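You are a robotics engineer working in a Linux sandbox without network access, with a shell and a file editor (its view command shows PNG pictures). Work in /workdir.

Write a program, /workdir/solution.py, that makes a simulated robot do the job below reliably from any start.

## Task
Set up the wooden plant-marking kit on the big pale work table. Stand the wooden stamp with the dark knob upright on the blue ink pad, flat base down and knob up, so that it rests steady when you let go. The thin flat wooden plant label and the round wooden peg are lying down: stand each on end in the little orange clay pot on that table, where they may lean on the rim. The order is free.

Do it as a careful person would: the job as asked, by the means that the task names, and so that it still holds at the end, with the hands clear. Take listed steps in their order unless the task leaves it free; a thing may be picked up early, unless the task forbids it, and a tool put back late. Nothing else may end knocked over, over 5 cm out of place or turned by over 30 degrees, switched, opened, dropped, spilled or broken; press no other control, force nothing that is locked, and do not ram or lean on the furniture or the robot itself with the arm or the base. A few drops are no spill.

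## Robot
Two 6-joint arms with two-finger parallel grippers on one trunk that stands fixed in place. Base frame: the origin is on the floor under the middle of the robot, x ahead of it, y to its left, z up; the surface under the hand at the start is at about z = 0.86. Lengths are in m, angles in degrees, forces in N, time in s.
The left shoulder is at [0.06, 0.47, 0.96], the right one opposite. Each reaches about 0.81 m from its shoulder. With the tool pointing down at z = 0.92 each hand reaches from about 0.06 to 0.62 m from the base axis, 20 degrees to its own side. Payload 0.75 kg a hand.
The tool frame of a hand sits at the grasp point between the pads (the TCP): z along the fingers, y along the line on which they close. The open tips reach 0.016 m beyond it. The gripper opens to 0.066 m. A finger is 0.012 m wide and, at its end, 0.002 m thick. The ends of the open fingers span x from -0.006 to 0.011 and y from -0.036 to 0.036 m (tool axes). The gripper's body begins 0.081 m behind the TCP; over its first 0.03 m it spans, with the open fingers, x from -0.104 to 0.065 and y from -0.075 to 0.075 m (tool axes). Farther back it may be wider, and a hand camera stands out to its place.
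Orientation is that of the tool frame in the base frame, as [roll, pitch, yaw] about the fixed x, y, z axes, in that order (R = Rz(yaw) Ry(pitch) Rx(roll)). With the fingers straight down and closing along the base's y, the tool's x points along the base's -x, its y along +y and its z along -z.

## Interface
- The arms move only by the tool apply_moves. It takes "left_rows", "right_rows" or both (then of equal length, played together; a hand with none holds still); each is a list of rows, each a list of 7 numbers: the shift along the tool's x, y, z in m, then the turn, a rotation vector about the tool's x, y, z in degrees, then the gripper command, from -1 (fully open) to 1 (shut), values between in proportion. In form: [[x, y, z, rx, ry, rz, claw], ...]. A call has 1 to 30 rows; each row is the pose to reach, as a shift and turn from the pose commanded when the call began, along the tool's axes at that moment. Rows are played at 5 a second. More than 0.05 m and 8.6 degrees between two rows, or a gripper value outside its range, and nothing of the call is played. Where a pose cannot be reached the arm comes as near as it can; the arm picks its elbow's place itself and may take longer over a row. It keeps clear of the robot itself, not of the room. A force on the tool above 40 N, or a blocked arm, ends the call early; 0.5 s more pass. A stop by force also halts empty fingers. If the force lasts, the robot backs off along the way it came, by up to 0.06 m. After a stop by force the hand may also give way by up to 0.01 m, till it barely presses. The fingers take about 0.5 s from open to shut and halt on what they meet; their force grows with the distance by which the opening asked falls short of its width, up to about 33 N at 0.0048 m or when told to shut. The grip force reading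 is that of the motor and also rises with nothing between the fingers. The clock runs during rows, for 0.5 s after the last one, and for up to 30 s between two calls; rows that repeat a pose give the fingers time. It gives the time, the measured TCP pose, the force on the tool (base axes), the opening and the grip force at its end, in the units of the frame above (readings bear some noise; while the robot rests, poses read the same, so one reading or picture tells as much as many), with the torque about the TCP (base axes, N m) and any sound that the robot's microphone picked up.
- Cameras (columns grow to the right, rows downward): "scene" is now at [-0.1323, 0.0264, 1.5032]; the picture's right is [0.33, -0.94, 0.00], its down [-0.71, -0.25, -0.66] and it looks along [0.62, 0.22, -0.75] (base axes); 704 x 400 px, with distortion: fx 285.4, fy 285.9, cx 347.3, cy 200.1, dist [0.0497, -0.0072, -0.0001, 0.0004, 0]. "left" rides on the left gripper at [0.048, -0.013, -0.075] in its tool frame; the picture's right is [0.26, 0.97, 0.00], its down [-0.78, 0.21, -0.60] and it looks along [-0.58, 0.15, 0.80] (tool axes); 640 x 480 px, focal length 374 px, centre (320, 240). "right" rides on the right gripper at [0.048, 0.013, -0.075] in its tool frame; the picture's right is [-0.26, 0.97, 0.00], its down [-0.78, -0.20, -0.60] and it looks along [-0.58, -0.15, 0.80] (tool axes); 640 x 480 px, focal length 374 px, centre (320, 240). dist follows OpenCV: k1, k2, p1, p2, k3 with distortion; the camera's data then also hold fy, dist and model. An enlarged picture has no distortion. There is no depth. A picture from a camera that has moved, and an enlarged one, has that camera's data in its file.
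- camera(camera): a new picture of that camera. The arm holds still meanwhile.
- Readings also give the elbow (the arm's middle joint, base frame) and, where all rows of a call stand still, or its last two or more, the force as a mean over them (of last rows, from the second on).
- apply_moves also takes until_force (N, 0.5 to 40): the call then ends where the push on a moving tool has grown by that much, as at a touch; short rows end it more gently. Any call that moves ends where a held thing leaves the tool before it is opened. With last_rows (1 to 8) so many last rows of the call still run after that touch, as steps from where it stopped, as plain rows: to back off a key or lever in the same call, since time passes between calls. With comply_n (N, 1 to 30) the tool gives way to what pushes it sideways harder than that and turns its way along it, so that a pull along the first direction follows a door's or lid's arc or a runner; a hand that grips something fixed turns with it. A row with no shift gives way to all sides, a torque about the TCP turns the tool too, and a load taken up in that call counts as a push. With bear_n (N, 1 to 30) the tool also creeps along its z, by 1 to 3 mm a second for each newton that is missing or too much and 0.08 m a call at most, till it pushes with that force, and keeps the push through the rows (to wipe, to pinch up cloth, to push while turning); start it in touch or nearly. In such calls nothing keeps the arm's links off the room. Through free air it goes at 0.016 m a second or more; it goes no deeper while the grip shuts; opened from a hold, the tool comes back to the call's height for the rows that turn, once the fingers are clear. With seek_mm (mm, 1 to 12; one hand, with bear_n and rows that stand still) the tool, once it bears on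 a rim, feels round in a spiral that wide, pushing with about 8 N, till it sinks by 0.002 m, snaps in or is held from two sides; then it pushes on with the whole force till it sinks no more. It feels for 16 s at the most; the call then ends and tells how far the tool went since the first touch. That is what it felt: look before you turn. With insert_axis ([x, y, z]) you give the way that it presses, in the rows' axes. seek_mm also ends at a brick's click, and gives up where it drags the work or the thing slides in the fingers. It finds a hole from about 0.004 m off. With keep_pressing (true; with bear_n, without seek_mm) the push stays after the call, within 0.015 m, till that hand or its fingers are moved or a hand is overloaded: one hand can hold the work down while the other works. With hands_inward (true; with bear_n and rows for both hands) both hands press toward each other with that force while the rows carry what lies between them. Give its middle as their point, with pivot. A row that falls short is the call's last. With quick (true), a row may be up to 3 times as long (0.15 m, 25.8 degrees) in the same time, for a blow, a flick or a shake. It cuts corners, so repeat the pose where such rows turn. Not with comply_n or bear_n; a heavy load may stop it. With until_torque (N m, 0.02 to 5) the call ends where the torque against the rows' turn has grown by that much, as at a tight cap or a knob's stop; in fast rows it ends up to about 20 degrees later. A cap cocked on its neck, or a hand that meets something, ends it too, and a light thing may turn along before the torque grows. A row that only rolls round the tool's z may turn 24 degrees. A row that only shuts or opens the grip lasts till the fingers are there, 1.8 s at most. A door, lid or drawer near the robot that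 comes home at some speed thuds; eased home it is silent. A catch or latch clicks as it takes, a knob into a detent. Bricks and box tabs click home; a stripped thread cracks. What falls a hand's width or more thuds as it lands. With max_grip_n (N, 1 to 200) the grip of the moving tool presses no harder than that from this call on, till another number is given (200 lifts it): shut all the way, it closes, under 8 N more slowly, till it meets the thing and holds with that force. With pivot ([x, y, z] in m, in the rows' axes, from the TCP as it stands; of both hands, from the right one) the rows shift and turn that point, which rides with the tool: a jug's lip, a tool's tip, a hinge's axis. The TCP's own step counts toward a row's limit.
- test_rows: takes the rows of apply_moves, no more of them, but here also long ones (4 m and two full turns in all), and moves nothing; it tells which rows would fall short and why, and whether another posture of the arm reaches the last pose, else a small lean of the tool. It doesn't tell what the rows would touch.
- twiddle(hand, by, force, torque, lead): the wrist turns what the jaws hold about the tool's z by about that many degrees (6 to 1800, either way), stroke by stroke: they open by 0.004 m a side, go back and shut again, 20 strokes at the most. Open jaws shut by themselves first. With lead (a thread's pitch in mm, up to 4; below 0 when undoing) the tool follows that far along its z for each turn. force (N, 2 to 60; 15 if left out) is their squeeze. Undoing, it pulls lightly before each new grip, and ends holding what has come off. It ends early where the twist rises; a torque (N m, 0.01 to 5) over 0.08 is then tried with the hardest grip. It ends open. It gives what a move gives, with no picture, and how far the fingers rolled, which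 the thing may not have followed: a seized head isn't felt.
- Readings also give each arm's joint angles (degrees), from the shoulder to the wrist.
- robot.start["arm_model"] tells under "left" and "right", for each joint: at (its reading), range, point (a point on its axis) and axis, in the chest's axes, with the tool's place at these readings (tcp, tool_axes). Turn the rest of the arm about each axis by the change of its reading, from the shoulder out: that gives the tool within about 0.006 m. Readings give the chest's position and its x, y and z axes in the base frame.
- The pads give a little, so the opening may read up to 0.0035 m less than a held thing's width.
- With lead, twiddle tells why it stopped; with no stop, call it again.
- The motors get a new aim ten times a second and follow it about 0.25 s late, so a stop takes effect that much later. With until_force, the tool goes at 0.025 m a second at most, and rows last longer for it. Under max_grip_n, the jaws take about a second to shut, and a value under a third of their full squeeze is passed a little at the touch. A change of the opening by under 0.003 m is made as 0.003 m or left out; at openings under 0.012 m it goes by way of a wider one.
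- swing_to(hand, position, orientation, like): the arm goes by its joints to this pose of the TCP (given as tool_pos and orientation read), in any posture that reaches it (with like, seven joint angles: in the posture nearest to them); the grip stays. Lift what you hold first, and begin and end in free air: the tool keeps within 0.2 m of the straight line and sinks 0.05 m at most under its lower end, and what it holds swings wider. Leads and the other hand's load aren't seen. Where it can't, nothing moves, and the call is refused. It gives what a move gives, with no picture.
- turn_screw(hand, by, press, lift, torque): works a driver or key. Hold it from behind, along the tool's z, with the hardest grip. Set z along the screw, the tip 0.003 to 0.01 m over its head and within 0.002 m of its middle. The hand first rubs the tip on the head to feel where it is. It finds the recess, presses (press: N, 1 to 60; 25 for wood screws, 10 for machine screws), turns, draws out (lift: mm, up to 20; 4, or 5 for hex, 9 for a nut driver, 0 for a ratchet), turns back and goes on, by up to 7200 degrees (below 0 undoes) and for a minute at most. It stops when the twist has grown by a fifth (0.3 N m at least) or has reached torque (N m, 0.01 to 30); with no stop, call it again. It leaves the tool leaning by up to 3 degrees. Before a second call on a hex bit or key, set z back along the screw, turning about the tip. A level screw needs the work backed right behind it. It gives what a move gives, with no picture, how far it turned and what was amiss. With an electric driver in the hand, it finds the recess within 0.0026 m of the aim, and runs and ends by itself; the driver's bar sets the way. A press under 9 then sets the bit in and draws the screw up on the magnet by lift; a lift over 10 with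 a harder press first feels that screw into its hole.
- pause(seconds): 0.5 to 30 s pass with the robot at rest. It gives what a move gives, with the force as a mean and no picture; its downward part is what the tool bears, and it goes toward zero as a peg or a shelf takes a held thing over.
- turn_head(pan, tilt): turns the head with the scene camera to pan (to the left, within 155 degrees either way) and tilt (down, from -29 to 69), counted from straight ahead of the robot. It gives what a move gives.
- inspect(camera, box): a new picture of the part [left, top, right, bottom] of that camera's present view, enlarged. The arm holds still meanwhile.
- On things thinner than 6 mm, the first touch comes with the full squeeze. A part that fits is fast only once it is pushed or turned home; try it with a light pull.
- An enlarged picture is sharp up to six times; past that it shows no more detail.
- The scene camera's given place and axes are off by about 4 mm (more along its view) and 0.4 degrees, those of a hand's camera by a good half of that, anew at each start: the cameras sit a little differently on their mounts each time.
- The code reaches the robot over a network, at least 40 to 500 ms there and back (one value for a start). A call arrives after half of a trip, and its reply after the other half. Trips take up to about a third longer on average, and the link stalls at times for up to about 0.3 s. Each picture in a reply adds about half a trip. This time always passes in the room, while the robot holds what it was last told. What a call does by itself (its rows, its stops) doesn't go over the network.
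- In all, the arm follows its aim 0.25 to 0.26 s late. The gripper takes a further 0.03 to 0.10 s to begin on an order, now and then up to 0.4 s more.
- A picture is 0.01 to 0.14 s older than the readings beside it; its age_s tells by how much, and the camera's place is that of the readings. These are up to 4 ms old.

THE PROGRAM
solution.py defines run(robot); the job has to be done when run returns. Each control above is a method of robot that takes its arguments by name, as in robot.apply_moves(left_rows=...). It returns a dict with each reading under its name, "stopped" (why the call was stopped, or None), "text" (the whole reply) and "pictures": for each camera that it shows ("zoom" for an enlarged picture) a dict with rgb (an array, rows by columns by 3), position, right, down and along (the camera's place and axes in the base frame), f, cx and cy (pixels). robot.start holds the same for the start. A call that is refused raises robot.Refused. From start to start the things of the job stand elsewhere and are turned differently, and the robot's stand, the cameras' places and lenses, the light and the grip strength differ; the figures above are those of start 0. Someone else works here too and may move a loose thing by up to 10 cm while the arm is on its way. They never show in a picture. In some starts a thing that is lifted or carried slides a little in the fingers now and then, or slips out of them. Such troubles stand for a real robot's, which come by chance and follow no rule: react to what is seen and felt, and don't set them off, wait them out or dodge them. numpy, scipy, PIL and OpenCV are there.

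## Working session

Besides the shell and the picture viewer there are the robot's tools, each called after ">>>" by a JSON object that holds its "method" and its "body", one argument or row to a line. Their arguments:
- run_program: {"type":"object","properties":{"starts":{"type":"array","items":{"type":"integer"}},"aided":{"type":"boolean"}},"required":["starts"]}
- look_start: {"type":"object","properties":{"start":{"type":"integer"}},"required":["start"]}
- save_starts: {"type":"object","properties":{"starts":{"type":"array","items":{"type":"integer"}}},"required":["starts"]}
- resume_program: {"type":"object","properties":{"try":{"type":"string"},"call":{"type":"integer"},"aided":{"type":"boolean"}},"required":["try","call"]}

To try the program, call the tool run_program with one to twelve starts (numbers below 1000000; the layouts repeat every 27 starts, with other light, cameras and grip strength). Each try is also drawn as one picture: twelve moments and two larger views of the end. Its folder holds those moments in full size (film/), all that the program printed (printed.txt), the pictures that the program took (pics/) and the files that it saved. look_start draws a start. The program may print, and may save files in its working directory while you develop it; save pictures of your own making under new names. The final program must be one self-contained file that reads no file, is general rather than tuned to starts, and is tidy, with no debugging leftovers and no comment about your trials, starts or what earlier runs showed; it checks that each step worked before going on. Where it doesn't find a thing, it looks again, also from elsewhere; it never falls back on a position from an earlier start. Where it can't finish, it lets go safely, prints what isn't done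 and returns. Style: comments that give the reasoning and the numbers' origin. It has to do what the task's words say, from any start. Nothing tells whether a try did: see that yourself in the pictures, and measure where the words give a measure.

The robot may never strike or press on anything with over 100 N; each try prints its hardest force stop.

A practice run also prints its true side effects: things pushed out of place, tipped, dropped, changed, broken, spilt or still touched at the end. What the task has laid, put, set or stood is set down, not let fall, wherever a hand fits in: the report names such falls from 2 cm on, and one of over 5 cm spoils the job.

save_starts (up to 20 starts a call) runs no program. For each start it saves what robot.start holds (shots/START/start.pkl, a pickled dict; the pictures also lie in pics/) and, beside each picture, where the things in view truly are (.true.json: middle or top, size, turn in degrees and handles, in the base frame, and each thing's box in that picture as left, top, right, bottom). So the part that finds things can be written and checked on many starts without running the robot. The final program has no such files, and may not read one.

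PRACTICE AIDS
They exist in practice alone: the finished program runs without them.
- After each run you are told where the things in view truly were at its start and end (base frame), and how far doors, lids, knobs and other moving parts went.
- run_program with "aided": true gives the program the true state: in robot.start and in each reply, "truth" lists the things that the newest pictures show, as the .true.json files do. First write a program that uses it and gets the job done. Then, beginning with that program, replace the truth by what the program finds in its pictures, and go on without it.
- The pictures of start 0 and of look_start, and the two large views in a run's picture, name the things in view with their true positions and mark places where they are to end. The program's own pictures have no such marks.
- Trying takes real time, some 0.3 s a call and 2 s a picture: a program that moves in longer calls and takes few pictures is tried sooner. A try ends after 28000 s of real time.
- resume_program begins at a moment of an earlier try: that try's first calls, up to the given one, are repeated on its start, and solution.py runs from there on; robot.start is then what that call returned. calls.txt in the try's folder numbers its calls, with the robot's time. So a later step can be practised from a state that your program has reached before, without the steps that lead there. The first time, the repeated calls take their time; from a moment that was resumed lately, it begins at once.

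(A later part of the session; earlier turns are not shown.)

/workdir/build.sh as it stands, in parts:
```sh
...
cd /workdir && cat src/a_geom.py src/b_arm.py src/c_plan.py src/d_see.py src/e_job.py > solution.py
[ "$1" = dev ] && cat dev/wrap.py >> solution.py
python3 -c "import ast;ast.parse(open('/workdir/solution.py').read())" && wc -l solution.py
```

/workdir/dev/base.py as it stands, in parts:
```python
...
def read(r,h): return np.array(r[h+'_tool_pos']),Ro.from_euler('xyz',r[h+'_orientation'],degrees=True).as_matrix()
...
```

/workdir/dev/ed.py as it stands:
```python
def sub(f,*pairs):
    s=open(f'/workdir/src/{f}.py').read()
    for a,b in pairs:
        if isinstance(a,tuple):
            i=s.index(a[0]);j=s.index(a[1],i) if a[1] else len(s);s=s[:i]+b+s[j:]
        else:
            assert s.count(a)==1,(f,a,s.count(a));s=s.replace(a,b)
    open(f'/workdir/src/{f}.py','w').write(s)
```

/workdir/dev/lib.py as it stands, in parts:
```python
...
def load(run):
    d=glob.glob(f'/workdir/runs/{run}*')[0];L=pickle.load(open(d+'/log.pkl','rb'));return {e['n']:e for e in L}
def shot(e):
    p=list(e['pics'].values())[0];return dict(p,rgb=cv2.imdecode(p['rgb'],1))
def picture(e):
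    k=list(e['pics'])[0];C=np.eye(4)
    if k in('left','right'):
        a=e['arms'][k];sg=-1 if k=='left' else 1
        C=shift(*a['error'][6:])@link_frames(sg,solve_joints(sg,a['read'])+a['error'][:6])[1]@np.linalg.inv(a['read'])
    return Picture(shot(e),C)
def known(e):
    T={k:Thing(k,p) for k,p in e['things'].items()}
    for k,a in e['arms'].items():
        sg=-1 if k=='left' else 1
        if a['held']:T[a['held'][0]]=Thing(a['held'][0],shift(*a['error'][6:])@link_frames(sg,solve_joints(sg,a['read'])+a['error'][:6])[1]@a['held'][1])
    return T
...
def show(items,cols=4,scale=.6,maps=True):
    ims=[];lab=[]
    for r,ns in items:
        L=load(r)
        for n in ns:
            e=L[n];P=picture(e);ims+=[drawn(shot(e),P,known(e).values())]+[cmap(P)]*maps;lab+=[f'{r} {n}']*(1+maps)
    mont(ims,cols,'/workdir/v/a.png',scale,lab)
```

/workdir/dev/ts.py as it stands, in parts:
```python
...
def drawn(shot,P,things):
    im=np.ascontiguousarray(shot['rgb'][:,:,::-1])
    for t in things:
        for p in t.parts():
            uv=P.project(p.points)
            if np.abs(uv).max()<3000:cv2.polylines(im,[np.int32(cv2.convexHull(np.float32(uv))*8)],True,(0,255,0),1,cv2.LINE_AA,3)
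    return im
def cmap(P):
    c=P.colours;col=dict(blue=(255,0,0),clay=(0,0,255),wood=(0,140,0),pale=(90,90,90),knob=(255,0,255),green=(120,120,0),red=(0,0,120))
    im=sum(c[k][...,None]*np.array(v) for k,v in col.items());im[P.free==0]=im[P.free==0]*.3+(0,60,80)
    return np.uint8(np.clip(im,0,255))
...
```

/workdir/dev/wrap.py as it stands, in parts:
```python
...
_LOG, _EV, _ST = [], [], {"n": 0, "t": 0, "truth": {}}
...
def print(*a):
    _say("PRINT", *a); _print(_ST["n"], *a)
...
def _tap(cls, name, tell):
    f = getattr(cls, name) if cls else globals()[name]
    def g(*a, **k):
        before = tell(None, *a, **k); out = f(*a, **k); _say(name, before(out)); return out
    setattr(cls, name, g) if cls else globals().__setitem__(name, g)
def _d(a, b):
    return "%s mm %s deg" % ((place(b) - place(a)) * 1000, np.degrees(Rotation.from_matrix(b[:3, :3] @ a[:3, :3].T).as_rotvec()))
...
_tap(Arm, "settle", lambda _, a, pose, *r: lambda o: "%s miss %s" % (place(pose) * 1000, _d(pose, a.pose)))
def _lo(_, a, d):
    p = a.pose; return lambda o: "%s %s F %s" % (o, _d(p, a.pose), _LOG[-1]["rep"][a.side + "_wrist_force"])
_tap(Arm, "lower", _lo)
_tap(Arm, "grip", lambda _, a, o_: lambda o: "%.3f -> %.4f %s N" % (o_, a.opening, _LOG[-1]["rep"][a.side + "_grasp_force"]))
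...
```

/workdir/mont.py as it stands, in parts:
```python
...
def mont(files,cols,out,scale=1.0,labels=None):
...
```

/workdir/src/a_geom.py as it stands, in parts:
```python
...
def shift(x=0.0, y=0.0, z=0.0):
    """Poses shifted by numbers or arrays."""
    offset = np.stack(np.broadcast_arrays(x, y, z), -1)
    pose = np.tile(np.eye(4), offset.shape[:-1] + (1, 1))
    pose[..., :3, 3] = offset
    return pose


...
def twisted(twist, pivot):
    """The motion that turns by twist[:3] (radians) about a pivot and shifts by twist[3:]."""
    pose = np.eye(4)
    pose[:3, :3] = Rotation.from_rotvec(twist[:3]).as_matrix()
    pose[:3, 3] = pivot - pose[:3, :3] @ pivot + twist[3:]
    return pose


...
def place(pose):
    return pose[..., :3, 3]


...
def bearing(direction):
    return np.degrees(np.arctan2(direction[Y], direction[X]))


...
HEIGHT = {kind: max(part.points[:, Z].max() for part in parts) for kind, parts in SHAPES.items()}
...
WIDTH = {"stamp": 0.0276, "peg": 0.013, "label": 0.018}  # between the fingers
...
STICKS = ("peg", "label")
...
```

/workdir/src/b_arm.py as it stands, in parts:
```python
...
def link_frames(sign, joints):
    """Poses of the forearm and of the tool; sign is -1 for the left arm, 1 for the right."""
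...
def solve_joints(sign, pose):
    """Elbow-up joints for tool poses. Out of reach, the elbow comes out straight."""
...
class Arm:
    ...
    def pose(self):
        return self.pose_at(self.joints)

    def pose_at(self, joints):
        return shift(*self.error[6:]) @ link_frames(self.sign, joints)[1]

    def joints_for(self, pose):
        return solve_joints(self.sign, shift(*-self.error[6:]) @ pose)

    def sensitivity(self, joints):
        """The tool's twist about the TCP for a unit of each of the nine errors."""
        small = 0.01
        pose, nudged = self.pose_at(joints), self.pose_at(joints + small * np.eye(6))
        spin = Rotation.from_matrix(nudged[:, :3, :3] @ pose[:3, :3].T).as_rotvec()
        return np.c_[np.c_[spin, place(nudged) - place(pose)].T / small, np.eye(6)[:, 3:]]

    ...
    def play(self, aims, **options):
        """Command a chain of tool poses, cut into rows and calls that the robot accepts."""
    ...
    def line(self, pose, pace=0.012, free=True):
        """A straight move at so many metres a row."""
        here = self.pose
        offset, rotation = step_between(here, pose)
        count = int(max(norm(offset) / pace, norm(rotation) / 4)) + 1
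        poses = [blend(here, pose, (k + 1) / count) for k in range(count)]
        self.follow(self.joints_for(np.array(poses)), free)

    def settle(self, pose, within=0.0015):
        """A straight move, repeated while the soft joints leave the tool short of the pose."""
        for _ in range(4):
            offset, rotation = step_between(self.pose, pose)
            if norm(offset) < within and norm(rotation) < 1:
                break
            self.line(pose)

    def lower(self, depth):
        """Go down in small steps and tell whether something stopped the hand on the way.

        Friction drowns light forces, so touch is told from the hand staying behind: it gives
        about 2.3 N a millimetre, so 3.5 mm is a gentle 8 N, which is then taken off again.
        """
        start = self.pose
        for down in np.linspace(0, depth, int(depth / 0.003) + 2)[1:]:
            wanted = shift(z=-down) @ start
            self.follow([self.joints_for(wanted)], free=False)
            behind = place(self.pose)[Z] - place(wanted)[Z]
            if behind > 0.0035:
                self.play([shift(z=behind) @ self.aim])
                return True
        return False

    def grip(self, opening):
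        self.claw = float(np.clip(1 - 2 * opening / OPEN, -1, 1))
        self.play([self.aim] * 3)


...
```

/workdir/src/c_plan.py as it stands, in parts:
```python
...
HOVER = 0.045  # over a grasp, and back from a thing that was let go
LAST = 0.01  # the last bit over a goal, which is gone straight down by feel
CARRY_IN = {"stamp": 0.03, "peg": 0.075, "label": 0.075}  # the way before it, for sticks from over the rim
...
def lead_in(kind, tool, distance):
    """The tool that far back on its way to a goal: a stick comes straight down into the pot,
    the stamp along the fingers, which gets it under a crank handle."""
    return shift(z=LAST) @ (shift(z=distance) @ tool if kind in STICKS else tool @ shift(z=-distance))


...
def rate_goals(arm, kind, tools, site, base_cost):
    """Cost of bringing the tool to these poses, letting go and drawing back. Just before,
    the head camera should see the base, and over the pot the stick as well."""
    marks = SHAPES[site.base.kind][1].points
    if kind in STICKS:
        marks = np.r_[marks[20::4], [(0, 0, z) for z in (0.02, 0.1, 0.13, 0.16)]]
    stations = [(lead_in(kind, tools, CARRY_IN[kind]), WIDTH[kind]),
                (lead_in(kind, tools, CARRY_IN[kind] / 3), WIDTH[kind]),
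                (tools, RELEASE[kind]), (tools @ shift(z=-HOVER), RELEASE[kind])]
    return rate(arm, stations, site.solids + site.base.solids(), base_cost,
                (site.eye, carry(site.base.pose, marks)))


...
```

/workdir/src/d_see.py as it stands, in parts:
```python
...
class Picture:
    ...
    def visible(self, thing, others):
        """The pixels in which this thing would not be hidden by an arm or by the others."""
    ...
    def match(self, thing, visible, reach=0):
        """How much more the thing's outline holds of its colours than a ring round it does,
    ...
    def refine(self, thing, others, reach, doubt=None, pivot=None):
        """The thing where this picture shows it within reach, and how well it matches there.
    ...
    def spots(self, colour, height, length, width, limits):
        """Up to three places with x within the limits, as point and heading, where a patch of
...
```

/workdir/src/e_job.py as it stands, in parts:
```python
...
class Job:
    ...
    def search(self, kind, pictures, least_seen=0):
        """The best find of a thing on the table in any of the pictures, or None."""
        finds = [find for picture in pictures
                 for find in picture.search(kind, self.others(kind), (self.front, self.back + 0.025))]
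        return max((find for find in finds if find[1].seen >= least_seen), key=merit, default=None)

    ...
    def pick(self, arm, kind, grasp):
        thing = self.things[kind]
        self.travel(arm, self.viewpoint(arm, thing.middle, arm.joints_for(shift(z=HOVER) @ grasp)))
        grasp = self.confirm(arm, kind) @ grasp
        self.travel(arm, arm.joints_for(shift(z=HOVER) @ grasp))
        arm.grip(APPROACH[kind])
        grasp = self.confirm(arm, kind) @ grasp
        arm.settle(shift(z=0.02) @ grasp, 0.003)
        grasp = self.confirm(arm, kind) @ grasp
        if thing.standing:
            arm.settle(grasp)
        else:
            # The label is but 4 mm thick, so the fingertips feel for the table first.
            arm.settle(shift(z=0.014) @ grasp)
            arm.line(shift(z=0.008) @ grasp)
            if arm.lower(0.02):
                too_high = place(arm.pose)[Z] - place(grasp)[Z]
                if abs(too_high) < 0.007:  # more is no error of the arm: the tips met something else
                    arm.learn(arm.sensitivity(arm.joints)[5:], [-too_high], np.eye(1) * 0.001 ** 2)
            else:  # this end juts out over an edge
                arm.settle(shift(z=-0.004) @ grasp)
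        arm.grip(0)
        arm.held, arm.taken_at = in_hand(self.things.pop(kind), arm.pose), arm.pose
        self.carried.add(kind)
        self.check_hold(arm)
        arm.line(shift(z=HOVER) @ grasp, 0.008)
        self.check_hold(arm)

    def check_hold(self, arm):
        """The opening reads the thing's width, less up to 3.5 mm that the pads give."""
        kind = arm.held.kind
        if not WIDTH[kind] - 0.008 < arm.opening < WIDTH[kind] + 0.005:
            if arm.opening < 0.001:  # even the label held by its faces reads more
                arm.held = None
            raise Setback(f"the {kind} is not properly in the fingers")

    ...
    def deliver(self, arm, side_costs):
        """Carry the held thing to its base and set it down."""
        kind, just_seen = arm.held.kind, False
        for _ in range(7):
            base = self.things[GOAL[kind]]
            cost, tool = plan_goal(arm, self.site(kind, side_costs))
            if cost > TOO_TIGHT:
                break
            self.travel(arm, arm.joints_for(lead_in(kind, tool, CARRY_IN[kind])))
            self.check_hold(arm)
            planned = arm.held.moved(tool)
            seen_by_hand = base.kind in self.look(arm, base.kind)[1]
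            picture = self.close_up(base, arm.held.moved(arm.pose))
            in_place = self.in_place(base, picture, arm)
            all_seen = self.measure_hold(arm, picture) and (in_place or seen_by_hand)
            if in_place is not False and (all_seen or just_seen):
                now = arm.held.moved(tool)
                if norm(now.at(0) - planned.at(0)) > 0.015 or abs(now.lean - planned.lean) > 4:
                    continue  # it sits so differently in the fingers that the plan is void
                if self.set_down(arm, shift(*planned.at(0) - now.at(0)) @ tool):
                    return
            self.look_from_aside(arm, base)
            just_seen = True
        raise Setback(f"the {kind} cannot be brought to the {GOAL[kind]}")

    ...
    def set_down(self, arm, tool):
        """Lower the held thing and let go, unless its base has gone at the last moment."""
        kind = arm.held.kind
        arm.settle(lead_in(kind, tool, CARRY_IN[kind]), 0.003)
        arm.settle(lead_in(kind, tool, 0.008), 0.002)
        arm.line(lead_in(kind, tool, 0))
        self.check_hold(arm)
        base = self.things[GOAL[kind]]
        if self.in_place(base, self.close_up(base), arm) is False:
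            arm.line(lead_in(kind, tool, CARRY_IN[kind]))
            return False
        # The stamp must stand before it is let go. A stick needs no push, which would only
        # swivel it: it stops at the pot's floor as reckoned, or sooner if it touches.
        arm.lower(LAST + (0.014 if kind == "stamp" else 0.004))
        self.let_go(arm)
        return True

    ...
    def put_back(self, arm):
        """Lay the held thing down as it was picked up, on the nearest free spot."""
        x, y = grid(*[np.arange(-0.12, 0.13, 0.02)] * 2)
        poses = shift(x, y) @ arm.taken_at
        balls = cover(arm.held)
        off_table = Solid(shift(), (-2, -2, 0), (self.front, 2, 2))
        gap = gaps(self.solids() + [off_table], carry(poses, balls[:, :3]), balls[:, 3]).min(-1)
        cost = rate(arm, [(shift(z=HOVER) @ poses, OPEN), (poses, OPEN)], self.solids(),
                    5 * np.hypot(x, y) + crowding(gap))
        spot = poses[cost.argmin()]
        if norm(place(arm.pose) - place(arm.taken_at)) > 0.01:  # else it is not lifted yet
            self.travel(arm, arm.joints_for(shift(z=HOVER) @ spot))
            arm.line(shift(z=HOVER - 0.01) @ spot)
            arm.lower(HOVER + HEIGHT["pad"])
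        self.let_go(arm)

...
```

```bash
cd /workdir && cat > dev/tau.py <<'EOF'
exec(open('dev/lib.py').read())
np.set_printoptions(precision=2,suppress=True,linewidth=220)
def rp(r,s):
    T=shift(*r[s+'_tool_pos']);T[:3,:3]=Rotation.from_euler('xyz',r[s+'_orientation'],degrees=True).as_matrix();return T
def jac(sg,q):
    s=1e-3;P=link_frames(sg,q)[1];N=link_frames(sg,q+s*np.eye(6))[1]
    spin=Rotation.from_matrix(N[:,:3,:3]@P[:3,:3].T).as_rotvec()
    return np.c_[place(N)-place(P),spin].T/np.radians(s)
def series(run,side):
    sg=-1 if side=='left' else 1
    L=load(run);aim=rp(pickle.load(open(f'shots/{int(run.split("start")[1])}/start.pkl','rb')),side);last=solve_joints(sg,aim);la=last
    for n,e in L.items():
        rows=e['kw'].get(side+'_rows')
        if rows:
            r=np.array(rows[-1]);aim=aim@twisted(np.r_[np.radians(r[3:6]),r[:3]],np.zeros(3));R=rp(e['rep'],side)
            q=solve_joints(sg,R);qa=solve_joints(sg,aim)
            if e['rep']['stopped']:return
            yield n,len(rows),q,q-last,qa-q,qa-la,-jac(sg,q).T@np.r_[e['rep'][side+'_wrist_force'],e['rep'][side+'_wrist_torque']],e
            last=q;la=qa
if __name__=='__main__':
    run,side=sys.argv[1:3];a,b=map(int,sys.argv[3:5])
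    for n,k,q,dq,lead,da,tau,e in series(run,side):
        if a<=n<=b:print(n,k,'dq',dq[[1,2,4]],'lead',lead[[1,2,4]],'tau',tau[[1,2,4]],np.array(e['rep'][side+'_joint angles'])[[1,3,5]],q[[1,2,4]])
EOF
python3 dev/tau.py 015_start53 left 15 46; python3 dev/tau.py 015_start38 left 30 48
```

```text
15 22 dq [  9.98  11.67 -33.57] lead [ 0.55  0.06 -0.46] tau [1.72 2.48 0.33] [-15.2 106.8  76.5] [-15.26 106.83  76.61]
16 8 dq [  3.3    4.05 -12.37] lead [ 0.89  0.08 -0.36] tau [1.91 2.47 0.42] [-11.9 110.8  64.1] [-11.96 110.88  64.24]
18 6 dq [ 25.79 -14.75   2.47] lead [ 0.98 -0.96  0.24] tau [-1.44 -5.21 -2.76] [13.9 96.  66.7] [13.83 96.13 66.71]
19 3 dq [ 0.12 -0.12 -0.01] lead [ 0.86 -0.84  0.25] tau [-0.56 -4.42 -2.64] [14.1 95.9 66.7] [13.94 96.01 66.7 ]
21 2 dq [ 2.22  1.28 -2.54] lead [ 0.72  0.53 -0.51] tau [2.61 2.5  0.14] [16.3 97.2 64.2] [16.16 97.29 64.16]
22 1 dq [-0.54  1.   -0.62] lead [-1.17 -0.01 -0.03] tau [-0.29  4.55  3.12] [15.8 98.1 63.6] [15.62 98.29 63.54]
24 2 dq [ 1.34  1.15 -2.03] lead [ 1.09  0.01 -0.16] tau [2.29 2.41 0.24] [17.1 99.3 61.5] [16.97 99.44 61.51]
25 1 dq [ 0.58  0.19 -0.4 ] lead [ 0.89 -0.17  0.12] tau [ 1.86  0.83 -0.41] [17.7 99.5 61.2] [17.55 99.63 61.12]
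26 1 dq [ 0.06 -0.58  0.44] lead [-1.43 -0.55  0.07] tau [-3.55 -2.76  0.04] [17.7 99.  61.5] [17.6  99.05 61.55]
27 1 dq [-0.43 -0.01 -0.01] lead [-1.26  0.25 -0.04] tau [-0.33  4.04  3.  ] [17.3 98.9 61.5] [17.17 99.04 61.54]
28 3 dq [-0.06  0.03  0.09] lead [-1.2   0.22 -0.12] tau [0.37 3.97 2.58] [17.2 99.  61.5] [17.11 99.07 61.63]
29 6 dq [-2.73 -4.36  6.49] lead [-1.57 -0.21 -0.21] tau [-3.67 -2.78  0.16] [14.4 94.7 68. ] [14.38 94.71 68.12]
30 11 dq [ 29.51 -50.5    2.2 ] lead [ 0.04  0.66 -0.95] tau [-4.47 -7.66 -5.86] [44.1 43.9 70.4] [43.89 44.21 70.31]
33 1 dq [-0.21  0.17  0.21] lead [-2.69  1.78 -1.21] tau [2.15 7.07 6.44] [43.8 44.3 70.5] [43.68 44.38 70.53]
34 1 dq [-1.05  1.14 -1.08] lead [-2.64  1.64 -1.13] tau [0.71 5.57 5.44] [42.8 45.3 69.5] [42.63 45.51 69.45]
35 2 dq [ 2.68 -0.46 -2.1 ] lead [ 0.2  -0.21 -0.47] tau [-3.22 -6.96 -5.95] [45.4 45.  67.3] [45.3  45.06 67.35]
36 1 dq [ 0.29 -0.96 -0.16] lead [ 0.07 -0.13 -0.13] tau [-4.02 -7.55 -5.95] [45.8 43.8 67.3] [45.59 44.1  67.19]
37 1 dq [0.1  0.02 1.29] lead [-2.87  1.71 -0.59] tau [1.06 6.44 6.63] [45.8 43.9 68.6] [45.7  44.11 68.48]
38 1 dq [-0.2   0.11  0.19] lead [-2.9   1.67 -1.13] tau [-1.94  1.31  2.62] [45.7 44.  68.7] [45.5  44.22 68.68]
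39 1 dq [ 0.61 -0.18 -2.12] lead [ 0.56 -0.78 -0.07] tau [-3.43 -7.04 -5.99] [46.3 43.9 66.6] [46.11 44.04 66.56]
41 1 dq [ 0.13  2.08 -0.88] lead [0.43 0.09 0.27] tau [8.35 8.03 3.96] [46.4 45.9 65.7] [46.24 46.12 65.68]
42 2 dq [-1.05 -0.73 -0.22] lead [-1.97 -1.13  0.02] tau [-4.53 -2.97 -0.88] [45.4 45.1 65.6] [45.19 45.4  65.45]
43 1 dq [ 0.09 -2.03  1.5 ] lead [-1.88 -1.05  0.18] tau [-5.15 -3.52 -0.95] [45.4 43.2 67. ] [45.28 43.37 66.95]
44 3 dq [-0.12 -0.02 -0.  ] lead [-1.76 -1.03  0.18] tau [-4.06 -2.02  0.08] [45.3 43.1 67. ] [45.15 43.35 66.95]
45 6 dq [-6.63  4.26  2.5 ] lead [-2.3   1.09 -0.42] tau [0.03 5.01 5.4 ] [38.6 47.5 69.5] [38.52 47.61 69.45]
46 22 dq [-56.23  42.3   36.09] lead [-0.72 -0.25  0.13] tau [0.29 4.03 2.67] [-17.6  89.8 105.5] [-17.71  89.9  105.54]
30 3 dq [-0.33  0.55 -0.37] lead [-1.72  0.14  0.04] tau [1.41 6.69 5.36] [39.2 57.9 80.4] [39.05 58.12 80.3 ]
31 5 dq [-0.21 -7.12  8.03] lead [-2.03  0.13 -0.2 ] tau [-4.71 -3.04 -0.19] [38.9 50.9 88.3] [38.83 51.   88.32]
32 10 dq [  6.19 -13.64   3.28] lead [ 0.61 -0.53  0.1 ] tau [-3.81 -7.18 -6.28] [45.2 37.1 91.7] [45.02 37.36 91.6 ]
35 1 dq [-0.37  0.9  -0.07] lead [-2.41  0.75 -0.47] tau [2.69 7.56 7.27] [44.8 38.1 91.6] [44.66 38.26 91.54]
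36 1 dq [-0.1  -0.11  0.28] lead [-2.68  0.92 -0.9 ] tau [-4.98 -2.88 -0.13] [44.8 37.8 92. ] [44.55 38.14 91.82]
37 2 dq [ 1.02  2.55 -3.74] lead [-0.12  1.65 -1.25] tau [2.45 1.51 0.05] [45.7 40.5 88.2] [45.58 40.69 88.08]
38 1 dq [-0.44  0.72 -0.52] lead [-2.97  1.65 -1.09] tau [1.57 5.93 5.86] [45.3 41.2 87.6] [45.13 41.41 87.56]
39 1 dq [-0.46  0.18  0.76] lead [-2.8   1.48 -0.49] tau [2.06 7.14 7.15] [44.8 41.4 88.4] [44.68 41.59 88.32]
40 1 dq [ 0.03 -0.22 -1.42] lead [ 0.03 -0.48 -0.27] tau [-3.34 -5.88 -4.97] [44.9 41.1 87. ] [44.7  41.37 86.9 ]
41 1 dq [ 0.06  1.85 -0.37] lead [ 0.44  0.59 -0.31] tau [3.39 2.55 0.68] [45.  42.9 86.7] [44.76 43.22 86.54]
43 1 dq [ 0.04  0.45 -0.27] lead [ 0.37  0.69 -0.57] tau [2.94 2.18 0.45] [45.  43.4 86.4] [44.8  43.67 86.26]
44 1 dq [ 0.12 -0.09 -0.05] lead [-3.    1.31 -1.04] tau [-4.44 -2.32  0.22] [45.  43.5 86.3] [44.92 43.58 86.22]
45 1 dq [-0.05 -0.04  0.04] lead [-2.95  1.88 -1.59] tau [-1.43  1.68  2.59] [45.  43.5 86.3] [44.87 43.54 86.25]
46 1 dq [ 0.02 -0.67  0.59] lead [-2.88  1.39 -1.13] tau [-4.53 -2.73 -0.17] [45.  42.7 86.9] [44.89 42.86 86.84]
47 3 dq [-0.13 -0.06  0.04] lead [-2.75  1.45 -1.17] tau [0.34 4.23 4.43] [44.8 42.8 86.8] [44.76 42.8  86.88]
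48 6 dq [-0.97 -8.2   7.89] lead [-2.63  0.68 -0.53] tau [-4.51 -2.22  0.37] [43.9 34.6 94.8] [43.79 34.6  94.77]
```

```bash
cd /workdir && cat > /tmp/e.py <<'EOF'
exec(open('dev/ed.py').read())
sub('b_arm',(("    def lower(self, depth):","    def grip(self"),'''    def above(self, pose, height):
        """The pose from which the shoulder alone lowers the tool by that height into this one."""
        joints = self.joints_for(pose)
        joints[1] += height / self.sensitivity(joints)[5, 1]
        return self.pose_at(joints)

    def lower(self, pose, beyond):
        """Feel down to the pose, or that far beyond it, and tell whether the hand was stopped.

        The shoulder is level with the work, so it alone moves the hand nearly straight down, and
        no joint has to turn back through its friction. Friction also drowns light forces, so
        touch is told from the hand staying behind: 4 mm is under 10 N, and is taken off again.
        """
        step, behind = 0.003, 0
        command = solve_joints(self.sign, self.aim)
        command[1] = max(command[1], solve_joints(self.sign, self.read_pose)[1])
        self.rising[1] = True
        height = place(self.pose)[Z] - place(pose)[Z]
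        while height > step / 2 - beyond:
            command[1] -= step / self.sensitivity(self.joints)[5, 1]
            self.play([link_frames(self.sign, command)[1]])
            before, height = height, place(self.pose)[Z] - place(pose)[Z]
            behind = 0 if before - height > 0.7 * step else behind + step - (before - height)
            # Well above the pose it is more likely friction that holds the hand than a touch.
            if behind > (0.011 if height > 0.004 else 0.004):
                self.play([shift(z=behind) @ self.aim])
                return True
        return False

'''))
sub('c_plan',('''    return shift(z=LAST) @ (shift(z=distance) @ tool if kind in STICKS else tool @ shift(z=-distance))
''','''    return shift(z=distance) @ tool if kind in STICKS else tool @ shift(z=-distance)
'''),('''    stations = [(lead_in(kind, tools, CARRY_IN[kind]), WIDTH[kind]),
                (lead_in(kind, tools, CARRY_IN[kind] / 3), WIDTH[kind]),
''','''    over = shift(z=LAST) @ tools
    stations = [(lead_in(kind, over, CARRY_IN[kind]), WIDTH[kind]),
                (lead_in(kind, over, CARRY_IN[kind] / 3), WIDTH[kind]),
'''))
sub('e_job',('''            arm.settle(shift(z=0.014) @ grasp)
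            arm.line(shift(z=0.008) @ grasp)
            if arm.lower(0.02):
''','''            arm.settle(arm.above(grasp, 0.014))
            if arm.lower(grasp, 0.012):
'''),('''arm.joints_for(lead_in(kind, tool, CARRY_IN[kind])))
            self.check_hold''','''arm.joints_for(lead_in(kind, shift(z=LAST) @ tool, CARRY_IN[kind])))
            self.check_hold'''),
('''        kind = arm.held.kind
        arm.settle(lead_in(kind, tool, CARRY_IN[kind]), 0.003)
        arm.settle(lead_in(kind, tool, 0.008), 0.002)
        arm.line(lead_in(kind, tool, 0))
''','''        kind, over = arm.held.kind, arm.above(tool, LAST)
        arm.settle(lead_in(kind, over, CARRY_IN[kind]), 0.003)
        arm.settle(over, 0.0025)
'''),('''            arm.line(lead_in(kind, tool, CARRY_IN[kind]))
            return False''','''            arm.line(lead_in(kind, over, CARRY_IN[kind]))
            return False'''),
('''arm.lower(LAST + (0.014 if kind == "stamp" else 0.004))''','''arm.lower(tool, 0.014 if kind == "stamp" else 0.004)'''),
('''            arm.line(shift(z=HOVER - 0.01) @ spot)
            arm.lower(HOVER + HEIGHT["pad"])
''','''            arm.line(arm.above(spot, 0.014))
            arm.lower(spot, HEIGHT["pad"] + 0.01)  # it may have been taken off the pad
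'''))
s=open('dev/wrap.py').read()
a=s.index('def _lo(');b=s.index('_tap(Arm, "lower"')
s=s[:a]+'''def _lo(_, a, pose, d):
    p = a.pose; n = len(_LOG); z0 = a.read_pose[2, 3]
    return lambda o: "%s %s F %s steps %s" % (o, _d(pose, a.pose), _LOG[-1]["rep"][a.side + "_wrist_force"], np.diff([z0] + [e["rep"][a.side + "_tool_pos"][2] for e in _LOG[n:]]) * 1000)
'''+s[b:]
open('dev/wrap.py','w').write(s)
EOF
python3 /tmp/e.py && ./build.sh dev && cat build.sh
```

```text
1606 solution.py
#!/bin/sh
# ./build.sh [dev]
cd /workdir && cat src/a_geom.py src/b_arm.py src/c_plan.py src/d_see.py src/e_job.py > solution.py
[ "$1" = dev ] && cat dev/wrap.py >> solution.py
python3 -c "import ast;ast.parse(open('/workdir/solution.py').read())" && wc -l solution.py
```

>>> {"method": "run_program", "body": {
  "starts": [53,38,44,17],
  "aided": true
}}

```text
start 53: the program ran to its end; ended at 237 s after 158 calls; force stops 0; side effects: none; picture: runs/017_start53/film.png
truly, at the start (base frame, m): rubber stamp middle [0.3, 0.091, 0.896], turned -180.0 degrees; ink pad middle [0.552, 0.068, 0.867], turned -132.0 degrees; dolly peg middle [0.423, -0.177, 0.867], turned -139.0 degrees; seedling pot middle [0.518, -0.068, 0.894], turned -3.0 degrees; plant label middle [0.349, 0.002, 0.862], turned -22.0 degrees; coffee mill crank middle [0.669, -0.04, 1.051], turned to 0.0 degrees (shut 0.0, open 360.0)
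truly, at the end (base frame, m): rubber stamp middle [0.549, 0.069, 0.911], turned -123.0 degrees; ink pad middle [0.552, 0.068, 0.867], turned -132.0 degrees; dolly peg middle [0.497, -0.073, 0.915], turned -153.0 degrees; seedling pot middle [0.517, -0.068, 0.894], turned -4.0 degrees; plant label middle [0.54, -0.081, 0.922], turned -117.0 degrees
truly, parts that move: coffee mill crank turns from 0 (shut) to 360 (open) degrees: 0 at the start, 0 to 0 on the way, 0 at the end; grain mill crank turns from 0 (shut) to 360 (open) degrees: 0 at the start, 0 to 0 on the way, 0 at the end; citrus press ram slides from 0 (shut) to 75 (open) mm: 0 at the start, 0 to 0 on the way, 0 at the end; nutcracker ram slides from 0 (shut) to 60 (open) mm: 0 at the start, 0 to 0 on the way, 0 at the end
61 Trying again: the peg is not where it was.
158 Done: the stamp stands on the pad, the peg and the label in the pot.

start 38: the program ran to its end; ended at 205 s after 133 calls; force stops 0; side effects: none; picture: runs/017_start38/film.png
truly, at the start (base frame, m): rubber stamp middle [0.382, 0.027, 0.896], turned 114.0 degrees; ink pad middle [0.517, 0.123, 0.867], turned 167.0 degrees; dolly peg middle [0.253, -0.299, 0.867], turned 176.0 degrees; seedling pot middle [0.334, -0.199, 0.894], turned 20.0 degrees; plant label middle [0.339, -0.084, 0.862], turned -69.0 degrees; coffee mill crank middle [0.619, -0.04, 1.051], turned to 0.0 degrees (shut 0.0, open 360.0); citrus press ram middle [0.65, -0.4, 1.122], slid to 0.0 (shut 0.0, open 0.075); drinking glass middle [0.65, -0.4, 0.91], turned -71.0 degrees
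truly, at the end (base frame, m): rubber stamp middle [0.524, 0.121, 0.911], turned 167.0 degrees; ink pad middle [0.517, 0.123, 0.867], turned 167.0 degrees; dolly peg middle [0.353, -0.195, 0.913], turned -163.0 degrees; seedling pot middle [0.334, -0.199, 0.894], turned 20.0 degrees; plant label middle [0.313, -0.183, 0.923], turned -133.0 degrees; nutcracker ram middle [0.65, -0.62, 1.05], slid to 0.0 (shut 0.0, open 0.06); citrus press ram middle [0.65, -0.4, 1.122], slid to 0.0 (shut 0.0, open 0.075); grain mill crank middle [0.597, 0.357, 0.965], turned to 0.0 degrees (shut 0.0, open 360.0)
truly, parts that move: coffee mill crank turns from 0 (shut) to 360 (open) degrees: 0 at the start, 0 to 0 on the way, 0 at the end; citrus press ram slides from 0 (shut) to 75 (open) mm: 0 at the start, 0 to 0 on the way, 0 at the end; grain mill crank turns from 0 (shut) to 360 (open) degrees: 0 at the start, 0 to 0 on the way, 0 at the end; nutcracker ram slides from 0 (shut) to 60 (open) mm: 0 at the start, 0 to 0 on the way, 0 at the end; citrus press lever turns from 0 (shut) to 110 (open) degrees: 0 at the start, 0 to 0 on the way, 0 at the end; nutcracker lever turns from 0 (shut) to 110 (open) degrees: 0 at the start, 0 to 0 on the way, 0 at the end
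133 Done: the stamp stands on the pad, the peg and the label in the pot.

start 44: the program ran to its end; ended at 183 s after 141 calls; force stops 0; side effects: none; picture: runs/017_start44/film.png
truly, at the start (base frame, m): rubber stamp middle [0.423, 0.107, 0.896], turned -19.0 degrees; ink pad middle [0.517, 0.082, 0.867], turned 55.0 degrees; dolly peg middle [0.493, -0.228, 0.867], turned -177.0 degrees; seedling pot middle [0.5, -0.063, 0.894], turned 87.0 degrees; plant label middle [0.418, -0.047, 0.862], turned -13.0 degrees; coffee mill crank middle [0.619, 0.06, 1.051], turned to 0.0 degrees (shut 0.0, open 360.0); citrus press ram middle [0.65, -0.3, 1.122], slid to 0.0 (shut 0.0, open 0.075); drinking glass middle [0.65, -0.3, 0.91], turned -71.0 degrees
truly, at the end (base frame, m): rubber stamp middle [0.513, 0.088, 0.911], turned 58.0 degrees; ink pad middle [0.517, 0.082, 0.867], turned 55.0 degrees; dolly peg middle [0.502, -0.044, 0.916], turned 87.0 degrees; seedling pot middle [0.5, -0.063, 0.894], turned 88.0 degrees; plant label middle [0.519, -0.08, 0.922], turned -125.0 degrees; grain mill crank middle [0.597, 0.457, 0.965], turned to 0.0 degrees (shut 0.0, open 360.0); nutcracker ram middle [0.65, -0.52, 1.05], slid to 0.0 (shut 0.0, open 0.06)
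truly, parts that move: coffee mill crank turns from 0 (shut) to 360 (open) degrees: 0 at the start, 0 to 0 on the way, 0 at the end; citrus press ram slides from 0 (shut) to 75 (open) mm: 0 at the start, 0 to 0 on the way, 0 at the end; grain mill crank turns from 0 (shut) to 360 (open) degrees: 0 at the start, 0 to 0 on the way, 0 at the end; nutcracker ram slides from 0 (shut) to 60 (open) mm: 0 at the start, 0 to 0 on the way, 0 at the end; nutcracker lever turns from 0 (shut) to 110 (open) degrees: 0 at the start, 0 to 0 on the way, 0 at the end; citrus press lever turns from 0 (shut) to 110 (open) degrees: 0 at the start, 0 to 0 on the way, 0 at the end; passata mill crank turns from 0 (shut) to 360 (open) degrees: 0 at the start, 0 to 0 on the way, 0 at the end
141 Done: the stamp stands on the pad, the peg and the label in the pot.

start 17: the program ran to its end; ended at 247 s after 153 calls; force stops 0; side effects: none; picture: runs/017_start17/film.png
truly, at the start (base frame, m): rubber stamp middle [0.423, 0.107, 0.896], turned -19.0 degrees; ink pad middle [0.517, 0.082, 0.867], turned 55.0 degrees; dolly peg middle [0.493, -0.228, 0.867], turned -177.0 degrees; seedling pot middle [0.5, -0.063, 0.894], turned 87.0 degrees; plant label middle [0.418, -0.047, 0.862], turned -13.0 degrees; coffee mill crank middle [0.619, 0.06, 1.051], turned to 0.0 degrees (shut 0.0, open 360.0); citrus press ram middle [0.65, -0.3, 1.122], slid to 0.0 (shut 0.0, open 0.075); drinking glass middle [0.65, -0.3, 0.91], turned -71.0 degrees
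truly, at the end (base frame, m): rubber stamp middle [0.512, 0.086, 0.911], turned 58.0 degrees; ink pad middle [0.517, 0.082, 0.867], turned 55.0 degrees; dolly peg middle [0.503, -0.045, 0.916], turned 90.0 degrees; seedling pot middle [0.5, -0.063, 0.894], turned 88.0 degrees; plant label middle [0.495, -0.089, 0.924], turned 164.0 degrees; grain mill crank middle [0.597, 0.457, 0.965], turned to 0.0 degrees (shut 0.0, open 360.0); nutcracker ram middle [0.65, -0.52, 1.05], slid to 0.0 (shut 0.0, open 0.06)
truly, parts that move: coffee mill crank turns from 0 (shut) to 360 (open) degrees: 0 at the start, 0 to 0 on the way, 0 at the end; citrus press ram slides from 0 (shut) to 75 (open) mm: 0 at the start, 0 to 0 on the way, 0 at the end; grain mill crank turns from 0 (shut) to 360 (open) degrees: 0 at the start, 0 to 0 on the way, 0 at the end; nutcracker ram slides from 0 (shut) to 60 (open) mm: 0 at the start, 0 to 0 on the way, 0 at the end; nutcracker lever turns from 0 (shut) to 110 (open) degrees: 0 at the start, 0 to 0 on the way, 0 at the end; citrus press lever turns from 0 (shut) to 110 (open) degrees: 0 at the start, 0 to 0 on the way, 0 at the end; passata mill crank turns from 0 (shut) to 360 (open) degrees: 0 at the start, 0 to 0 on the way, 0 at the end
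95 Trying again: the label is not where it was.
153 Done: the stamp stands on the pad, the peg and the label in the pot.
```

```bash
cd /workdir && grep -h "lower" runs/017_*/events.txt | cut -c1-170
```

```text
 39  55.7 lower True [ 1.   0.5 -2. ] mm [-0.   0.4 -0.1] deg F [-14.7, 13.2, -3.3] steps [-1.2 -4.1 -3.7 -1.8 -0.6 -0.1  0.1]
 64  98.1 lower True [ 0.5 -0.9  2.4] mm [-0.3 -0.3  0.5] deg F [-7.6, -4.8, 2.3] steps [-4.3 -3.5 -1.8 -2.3 -0.2 -0.1  0.1]
 79 118.8 lower True [0.8 0.1 1.2] mm [ 0.5 -0.  -0.3] deg F [-6.9, -2.5, 2.2] steps [-4.6 -4.  -0.9  0.  -0.1]
119 191.6 lower True [ 0.8 -1.6 -2.1] mm [-0.   0.  -0.5] deg F [-4.6, -5.2, 2.2] steps [-3.4 -4.4 -2.6 -3.6 -1.7  0.   0. ]
144 227.5 lower True [ 1.8 -0.2 -1.6] mm [-0.   0.7 -0.6] deg F [-4.2, -2.3, 2.5] steps [-3.7 -3.9 -3.  -0.3  0.2 -0.3]
 41  54.8 lower True [ 0.8 -1.1  1.9] mm [-0.2 -0.3  0.3] deg F [-24.3, 15.3, -4.3] steps [ 1.7 -0.2 -3.9 -1.9 -4.3 -1.7 -0.1  0.1]
 66  93.6 lower True [-2.3 -1.8  2.5] mm [-0.1  0.2  0.2] deg F [-5.8, -5.2, 0.4] steps [-4.8 -1.3 -5.3 -0.6  0.   0. ]
 86 123.8 lower False [ 0.4 -0.9 -2.7] mm [-0.1  0.4 -0.3] deg F [-0.4, -1.6, 4.6] steps [-2.9 -2.8 -5.6 -1.4]
111 167.7 lower True [-0.6 -0.1  1.3] mm [-0.3 -0.5  1.1] deg F [0.1, -1.9, 1.8] steps [-3.2 -4.3 -2.2 -2.5 -0.2  0.  -0.3]
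124 186.7 lower False [ 1.4 -1.  -3.6] mm [-0.3 -0.1 -0.2] deg F [-7.7, -3.0, 0.3] steps [-2.5 -4.5 -4.3 -2.3]
 43  49.7 lower True [ 0.9  1.2 -0.2] mm [0.6 0.4 0.2] deg F [-18.5, 16.7, -3.6] steps [ 0.6 -1.7 -0.8 -2.4 -6.   0.  -0.1  0.2]
 68  86.7 lower True [ 0.9 -0.7  0.6] mm [-0.  -0.2 -0.1] deg F [0.2, -0.2, 3.3] steps [-2.7 -4.6 -2.5 -3.8  0.  -0.1  0. ]
 87 106.4 lower True [ 0.4  0.6 -0.2] mm [ 0.2  0.1 -0.1] deg F [-9.3, -4.7, 3.1] steps [-4.2 -2.7 -3.1 -1.6 -0.1  0. ]
117 145.0 lower True [-1.8  1.6  1.1] mm [ 0.4  0.2 -0.2] deg F [-16.6, 18.4, -0.7] steps [-0.4 -1.4 -4.9 -1.3 -4.1  0.   0.  -0.2]
132 164.3 lower False [-2.4 -0.8 -3.4] mm [ 0.1  0.2 -0.3] deg F [-7.8, 14.7, 3.8] steps [-3.3 -2.8 -3.1 -2.7 -1.6]
 47  61.4 lower True [-3.3  1.3 -0.5] mm [ 0.8  1.1 -0.5] deg F [-26.7, 17.1, -4.9] steps [-10.2  -3.6  -2.   -0.1  -0.3   0.6]
 88 128.6 lower True [-0.7  3.  -0. ] mm [-0.3  0.3  0.3] deg F [-6.6, -6.1, 2.5] steps [ 1.5 -2.3 -0.6 -4.7 -4.1 -0.5 -4.1  0.  -0.1  0. ]
104 150.0 lower False [-1.4  0.4 -3.1] mm [ 0.   0.3 -0.1] deg F [-15.3, -8.2, 4.9] steps [-3.6 -3.6 -0.5 -3.  -1.4]
132 194.1 lower True [-0.7  1.3 -0.5] mm [0.1 0.4 0. ] deg F [-10.9, 10.2, 0.2] steps [-1.  -0.2 -1.1 -4.1 -5.3 -1.6 -0.7  0.   0. ]
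149 217.2 lower True [-0.1  2.6 -1.7] mm [0.6 0.1 0.2] deg F [-15.0, 20.1, 0.3] steps [-4.4 -2.2 -2.5 -3.5 -0.1  0.   0.1]
```

```bash
cd /workdir && cat > /tmp/e.py <<'EOF'
exec(open('dev/ed.py').read())
sub('b_arm',('''            before, height = height, place(self.pose)[Z] - place(pose)[Z]
            behind = 0 if before - height > 0.7 * step else behind + step - (before - height)
            # Well above the pose it is more likely friction that holds the hand than a touch.
            if behind > (0.011 if height > 0.004 else 0.004):
''','''            sunk = height - (place(self.pose)[Z] - place(pose)[Z])
            height -= sunk
            behind = 0 if sunk > 0.7 * step else behind + step - sunk
            # Friction makes the hand hang back by up to 7 mm too, but seldom stops it dead.
            if behind > (0.004 if height < 0.004 and sunk < 0.0004 else 0.011):
'''))
EOF
python3 /tmp/e.py; grep -n "find \|search_pot\|PRINT\|lower\|grip 0.0[03]" runs/015_start41/events.txt | cut -c1-150 | sed -n 1,60p; grep -n "in_place\|aside" runs/015_start51/events.txt | head -14
```

```text
4:  9  11.6 find pad [471.2 172.1 867.5] lean 0
5: 10  11.6 find pot [571.1 -66.4 894. ] lean 0
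6: 11  11.6 find stamp [303.8  81.2 896. ] lean 0
7: 12  11.6 find peg [ 565.8 -237.5  867. ] lean 90
8: 13  11.6 find label [ 301.4 -128.   862. ] lean 90
22: 23  41.9 grip 0.000 -> 0.0238 33.3 N
36: 43  66.1 lower True [ -0.6  -1.2 -14.5] mm [-0.3 -0.1  0.1] deg F [-8.2, 5.9, 2.7]
40: 50  79.8 find pad [471.2 172.1 867.5] lean 0
41: 50  79.8 find pot [571.1 -66.4 894. ] lean 0
42: 51  79.8 find stamp [467.6 169.7 911. ] lean 0
43: 51  79.8 find peg [ 565.8 -237.5  867. ] lean 90
44: 51  79.8 find label [ 301.4 -128.   862. ] lean 90
60: 66 110.5 lower True [ 0.   1.3 -6.7] mm [-0.4 -0.5  0.7] deg F [-1.2, 3.5, 8.7]
61: 67 112.2 grip 0.000 -> 0.0122 33.3 N
75: 85 137.7 lower False [ -0.4   0.1 -15.4] mm [-0.2  0.2 -0.2] deg F [-5.0, -2.5, 4.8]
76: 86 139.9 grip 0.030 -> 0.0298 0.0 N
79: 92 151.0 find pad [471.2 172.1 867.5] lean 0
80: 92 151.0 find pot [571.1 -66.4 894. ] lean 0
81: 93 151.0 find stamp [467.6 169.7 911. ] lean 0
82: 94 151.0 find peg [690.4 174.7 867. ] lean 90
83: 94 151.0 find label [ 301.4 -128.   862. ] lean 90
88: 94 151.0 PRINT Trying again: neither arm can bring the peg to the pot.
89: 96 151.0 find pad [471.2 172.1 867.5] lean 0
90: 96 151.0 find pot [571.1 -66.4 894. ] lean 0
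91: 97 151.0 find stamp [467.6 169.7 911. ] lean 0
92: 98 151.0 find peg [690.4 174.5 867. ] lean 90
93: 98 151.0 find label [ 301.4 -128.   862. ] lean 90
98: 98 151.0 PRINT Trying again: neither arm can bring the peg to the pot.
99:100 151.0 find pad [471.2 172.1 867.5] lean 0
100:100 151.0 find pot [571.1 -66.4 894. ] lean 0
101:101 151.0 find stamp [467.6 169.7 911. ] lean 0
102:102 151.0 find peg [690.7 174.7 867. ] lean 90
103:102 151.0 find label [ 301.4 -128.   862. ] lean 90
117:118 195.7 lower True [ -0.2  -0.6 -10.4] mm [ 0.1 -0.2  0.2] deg F [11.6, 11.0, 11.5]
118:119 197.4 grip 0.000 -> 0.0168 32.4 N
127:134 218.9 lower False [  1.2  -1.2 -12.6] mm [-0.1 -0.3 -0.3] deg F [14.3, 16.7, -2.9]
128:135 220.7 grip 0.034 -> 0.0338 0.0 N
131:141 234.1 find pad [471.2 172.1 867.5] lean 0
132:141 234.1 find pot [571.1 -66.4 894. ] lean 0
133:142 234.1 find stamp [467.6 169.7 911. ] lean 0
134:142 234.1 find None
135:142 234.1 find None
136:143 234.1 search_pot label [595.7 -67.4 925.9] lean 11 c0.78 s0.92
137:143 234.1 find None
140:146 248.2 search_pot peg [567.3 -47.9 911.6] lean 27 c0.47 s0.64
142:148 257.2 PRINT Done: the stamp stands on the pad, the peg and the label in the pot.
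26: 27  35.9 in_place True pad
30: 32  40.6 in_place False pad
34: 38  44.3 look_from_aside 
38: 41  48.5 in_place True pad
42: 45  52.2 in_place False pad
46: 51  55.9 look_from_aside 
50: 54  59.6 in_place True pad
54: 58  63.4 in_place False pad
58: 64  66.8 look_from_aside 
62: 67  70.6 in_place True pad
66: 70  73.3 in_place False pad
70: 76  77.2 look_from_aside 
74: 79  81.2 in_place True pad
78: 83  84.9 in_place True pad
```

```bash
cd /workdir && cat > /tmp/s.py <<'EOF'
exec(open('dev/lib.py').read())
show([('015_start41',[94,143]),('015_start51',[32,83])],4,0.6)
L=load('015_start51')
for n in (32,45,58,70,83):
    e=L[n];P=picture(e);K=known(e)
    f,m=P.refine(K['pad'],list(K.values()),0.01);print(n,m,(f.middle-K['pad'].middle)*1000,P.match(K['pad'],P.visible(K['pad'],list(K.values()))))
EOF
python3 /tmp/s.py
```

```text
32 Match(contrast=np.float64(0.8342242687940598), seen=np.float64(0.7229543644019575), offset=array([0, 0])) [0.68 6.5  0.  ] Match(contrast=np.float64(0.7113306522369385), seen=np.float64(0.7337748042963772), offset=array([0, 0]))
45 Match(contrast=np.float64(0.838431952521205), seen=np.float64(0.726424752587874), offset=array([0, 0])) [0.72 6.49 0.  ] Match(contrast=np.float64(0.7205305844545364), seen=np.float64(0.7415290853686269), offset=array([0, 0]))
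58 Match(contrast=np.float64(0.8339718356728554), seen=np.float64(0.7205497531117028), offset=array([0, 0])) [0.76 6.48 0.  ] Match(contrast=np.float64(0.7120317965745926), seen=np.float64(0.7342151915996181), offset=array([0, 0]))
70 Match(contrast=np.float64(0.8259657379239798), seen=np.float64(0.7103088794300412), offset=array([0, 0])) [0.62 6.46 0.  ] Match(contrast=np.float64(0.7080359756946564), seen=np.float64(0.7215483694786428), offset=array([0, 0]))
83 Match(contrast=np.float64(0.8398528229445219), seen=np.float64(0.7198588824399681), offset=array([0, 0])) [0.69 1.2  0.  ] Match(contrast=np.float64(0.8451495901681483), seen=np.float64(0.7294379673189245), offset=array([0, 0]))
```

View /workdir/v/a.png

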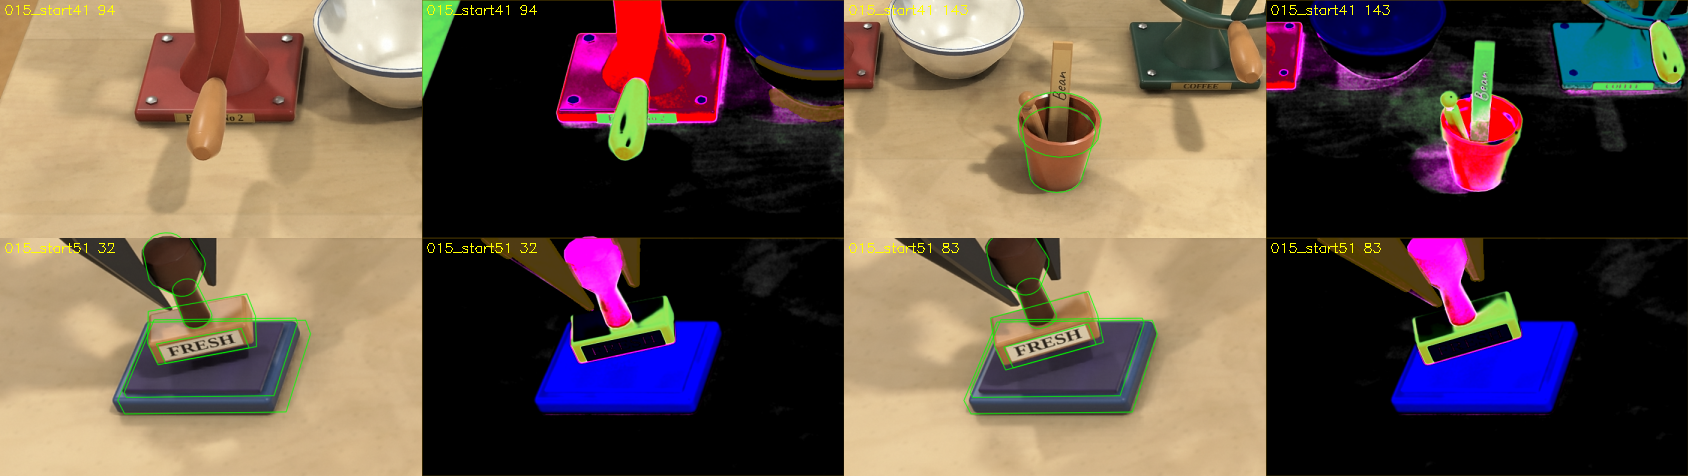

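```bash
cd /workdir && grep -n "find pad" runs/015_start51/events.txt | head -8; cat > /tmp/s.py <<'EOF'
exec(open('dev/lib.py').read())
L=load('015_start51')
print([(n,e['name']) for n,e in L.items() if e['pics']][:14])
ims=[];lab=[]
for n in (9,36,75):
    e=L[n];P=picture(e)
    f=list(P.search('pad',[],(0.2,0.7)))
    for t,m in f:print(n,t.middle*1000,bearing(t.pose[:3,0]),m)
    for p,h in P.spots('blue',0.013,0.085,0.056,(0.2,0.7)):print(p,h)
    ims+=[drawn(shot(e),P,[t for t,m in f]),cmap(P)];lab+=[str(n)]*2
mont(ims,4,'v/a.png',0.6,lab)
EOF
python3 /tmp/s.py
```

```text
4:  9   5.0 find pad [440.2 348.  867.5] lean 0
32: 37  44.3 find pad [440.1 348.  867.5] lean 0
44: 50  55.9 find pad [440.1 348.  867.5] lean 0
56: 63  66.8 find pad [440.2 348.  867.5] lean 0
68: 75  77.2 find pad [440.1 353.4 867.5] lean 0
83:100 106.7 find pad [440.1 353.4 867.5] lean 0
117:141 172.2 find pad [440.1 353.4 867.5] lean 0
155:182 227.8 find pad [440.1 353.4 867.5] lean 0
[(4, 'camera'), (5, 'inspect'), (6, 'inspect'), (7, 'inspect'), (8, 'inspect'), (9, 'inspect'), (10, 'inspect'), (11, 'inspect'), (12, 'inspect'), (13, 'inspect'), (16, 'camera'), (19, 'camera'), (21, 'camera'), (26, 'camera')]
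9 [440.19 348.03 867.5 ] 90.99399454070985 Match(contrast=np.float64(0.7482579872012138), seen=np.float64(1.0), offset=array([0, 0]))
[0.44 0.35 0.87] 90.0
[0.44 0.39 0.87] 90.0
[0.43 0.3  0.87] 90.0
36 [440.67 352.48 867.5 ] 89.70705550436908 Match(contrast=np.float64(0.7949292343109846), seen=np.float64(1.0), offset=array([0, 0]))
[0.43 0.35 0.87] 90.0
[0.43 0.39 0.87] 90.0
[0.43 0.3  0.87] 90.0
75 [440.13 353.39 867.5 ] 90.96153916433511 Match(contrast=np.float64(0.8526912111556157), seen=np.float64(1.0), offset=array([0, 0]))
[0.44 0.35 0.87] 90.0
[0.44 0.39 0.87] 90.0
[0.43 0.3  0.87] 90.0
```

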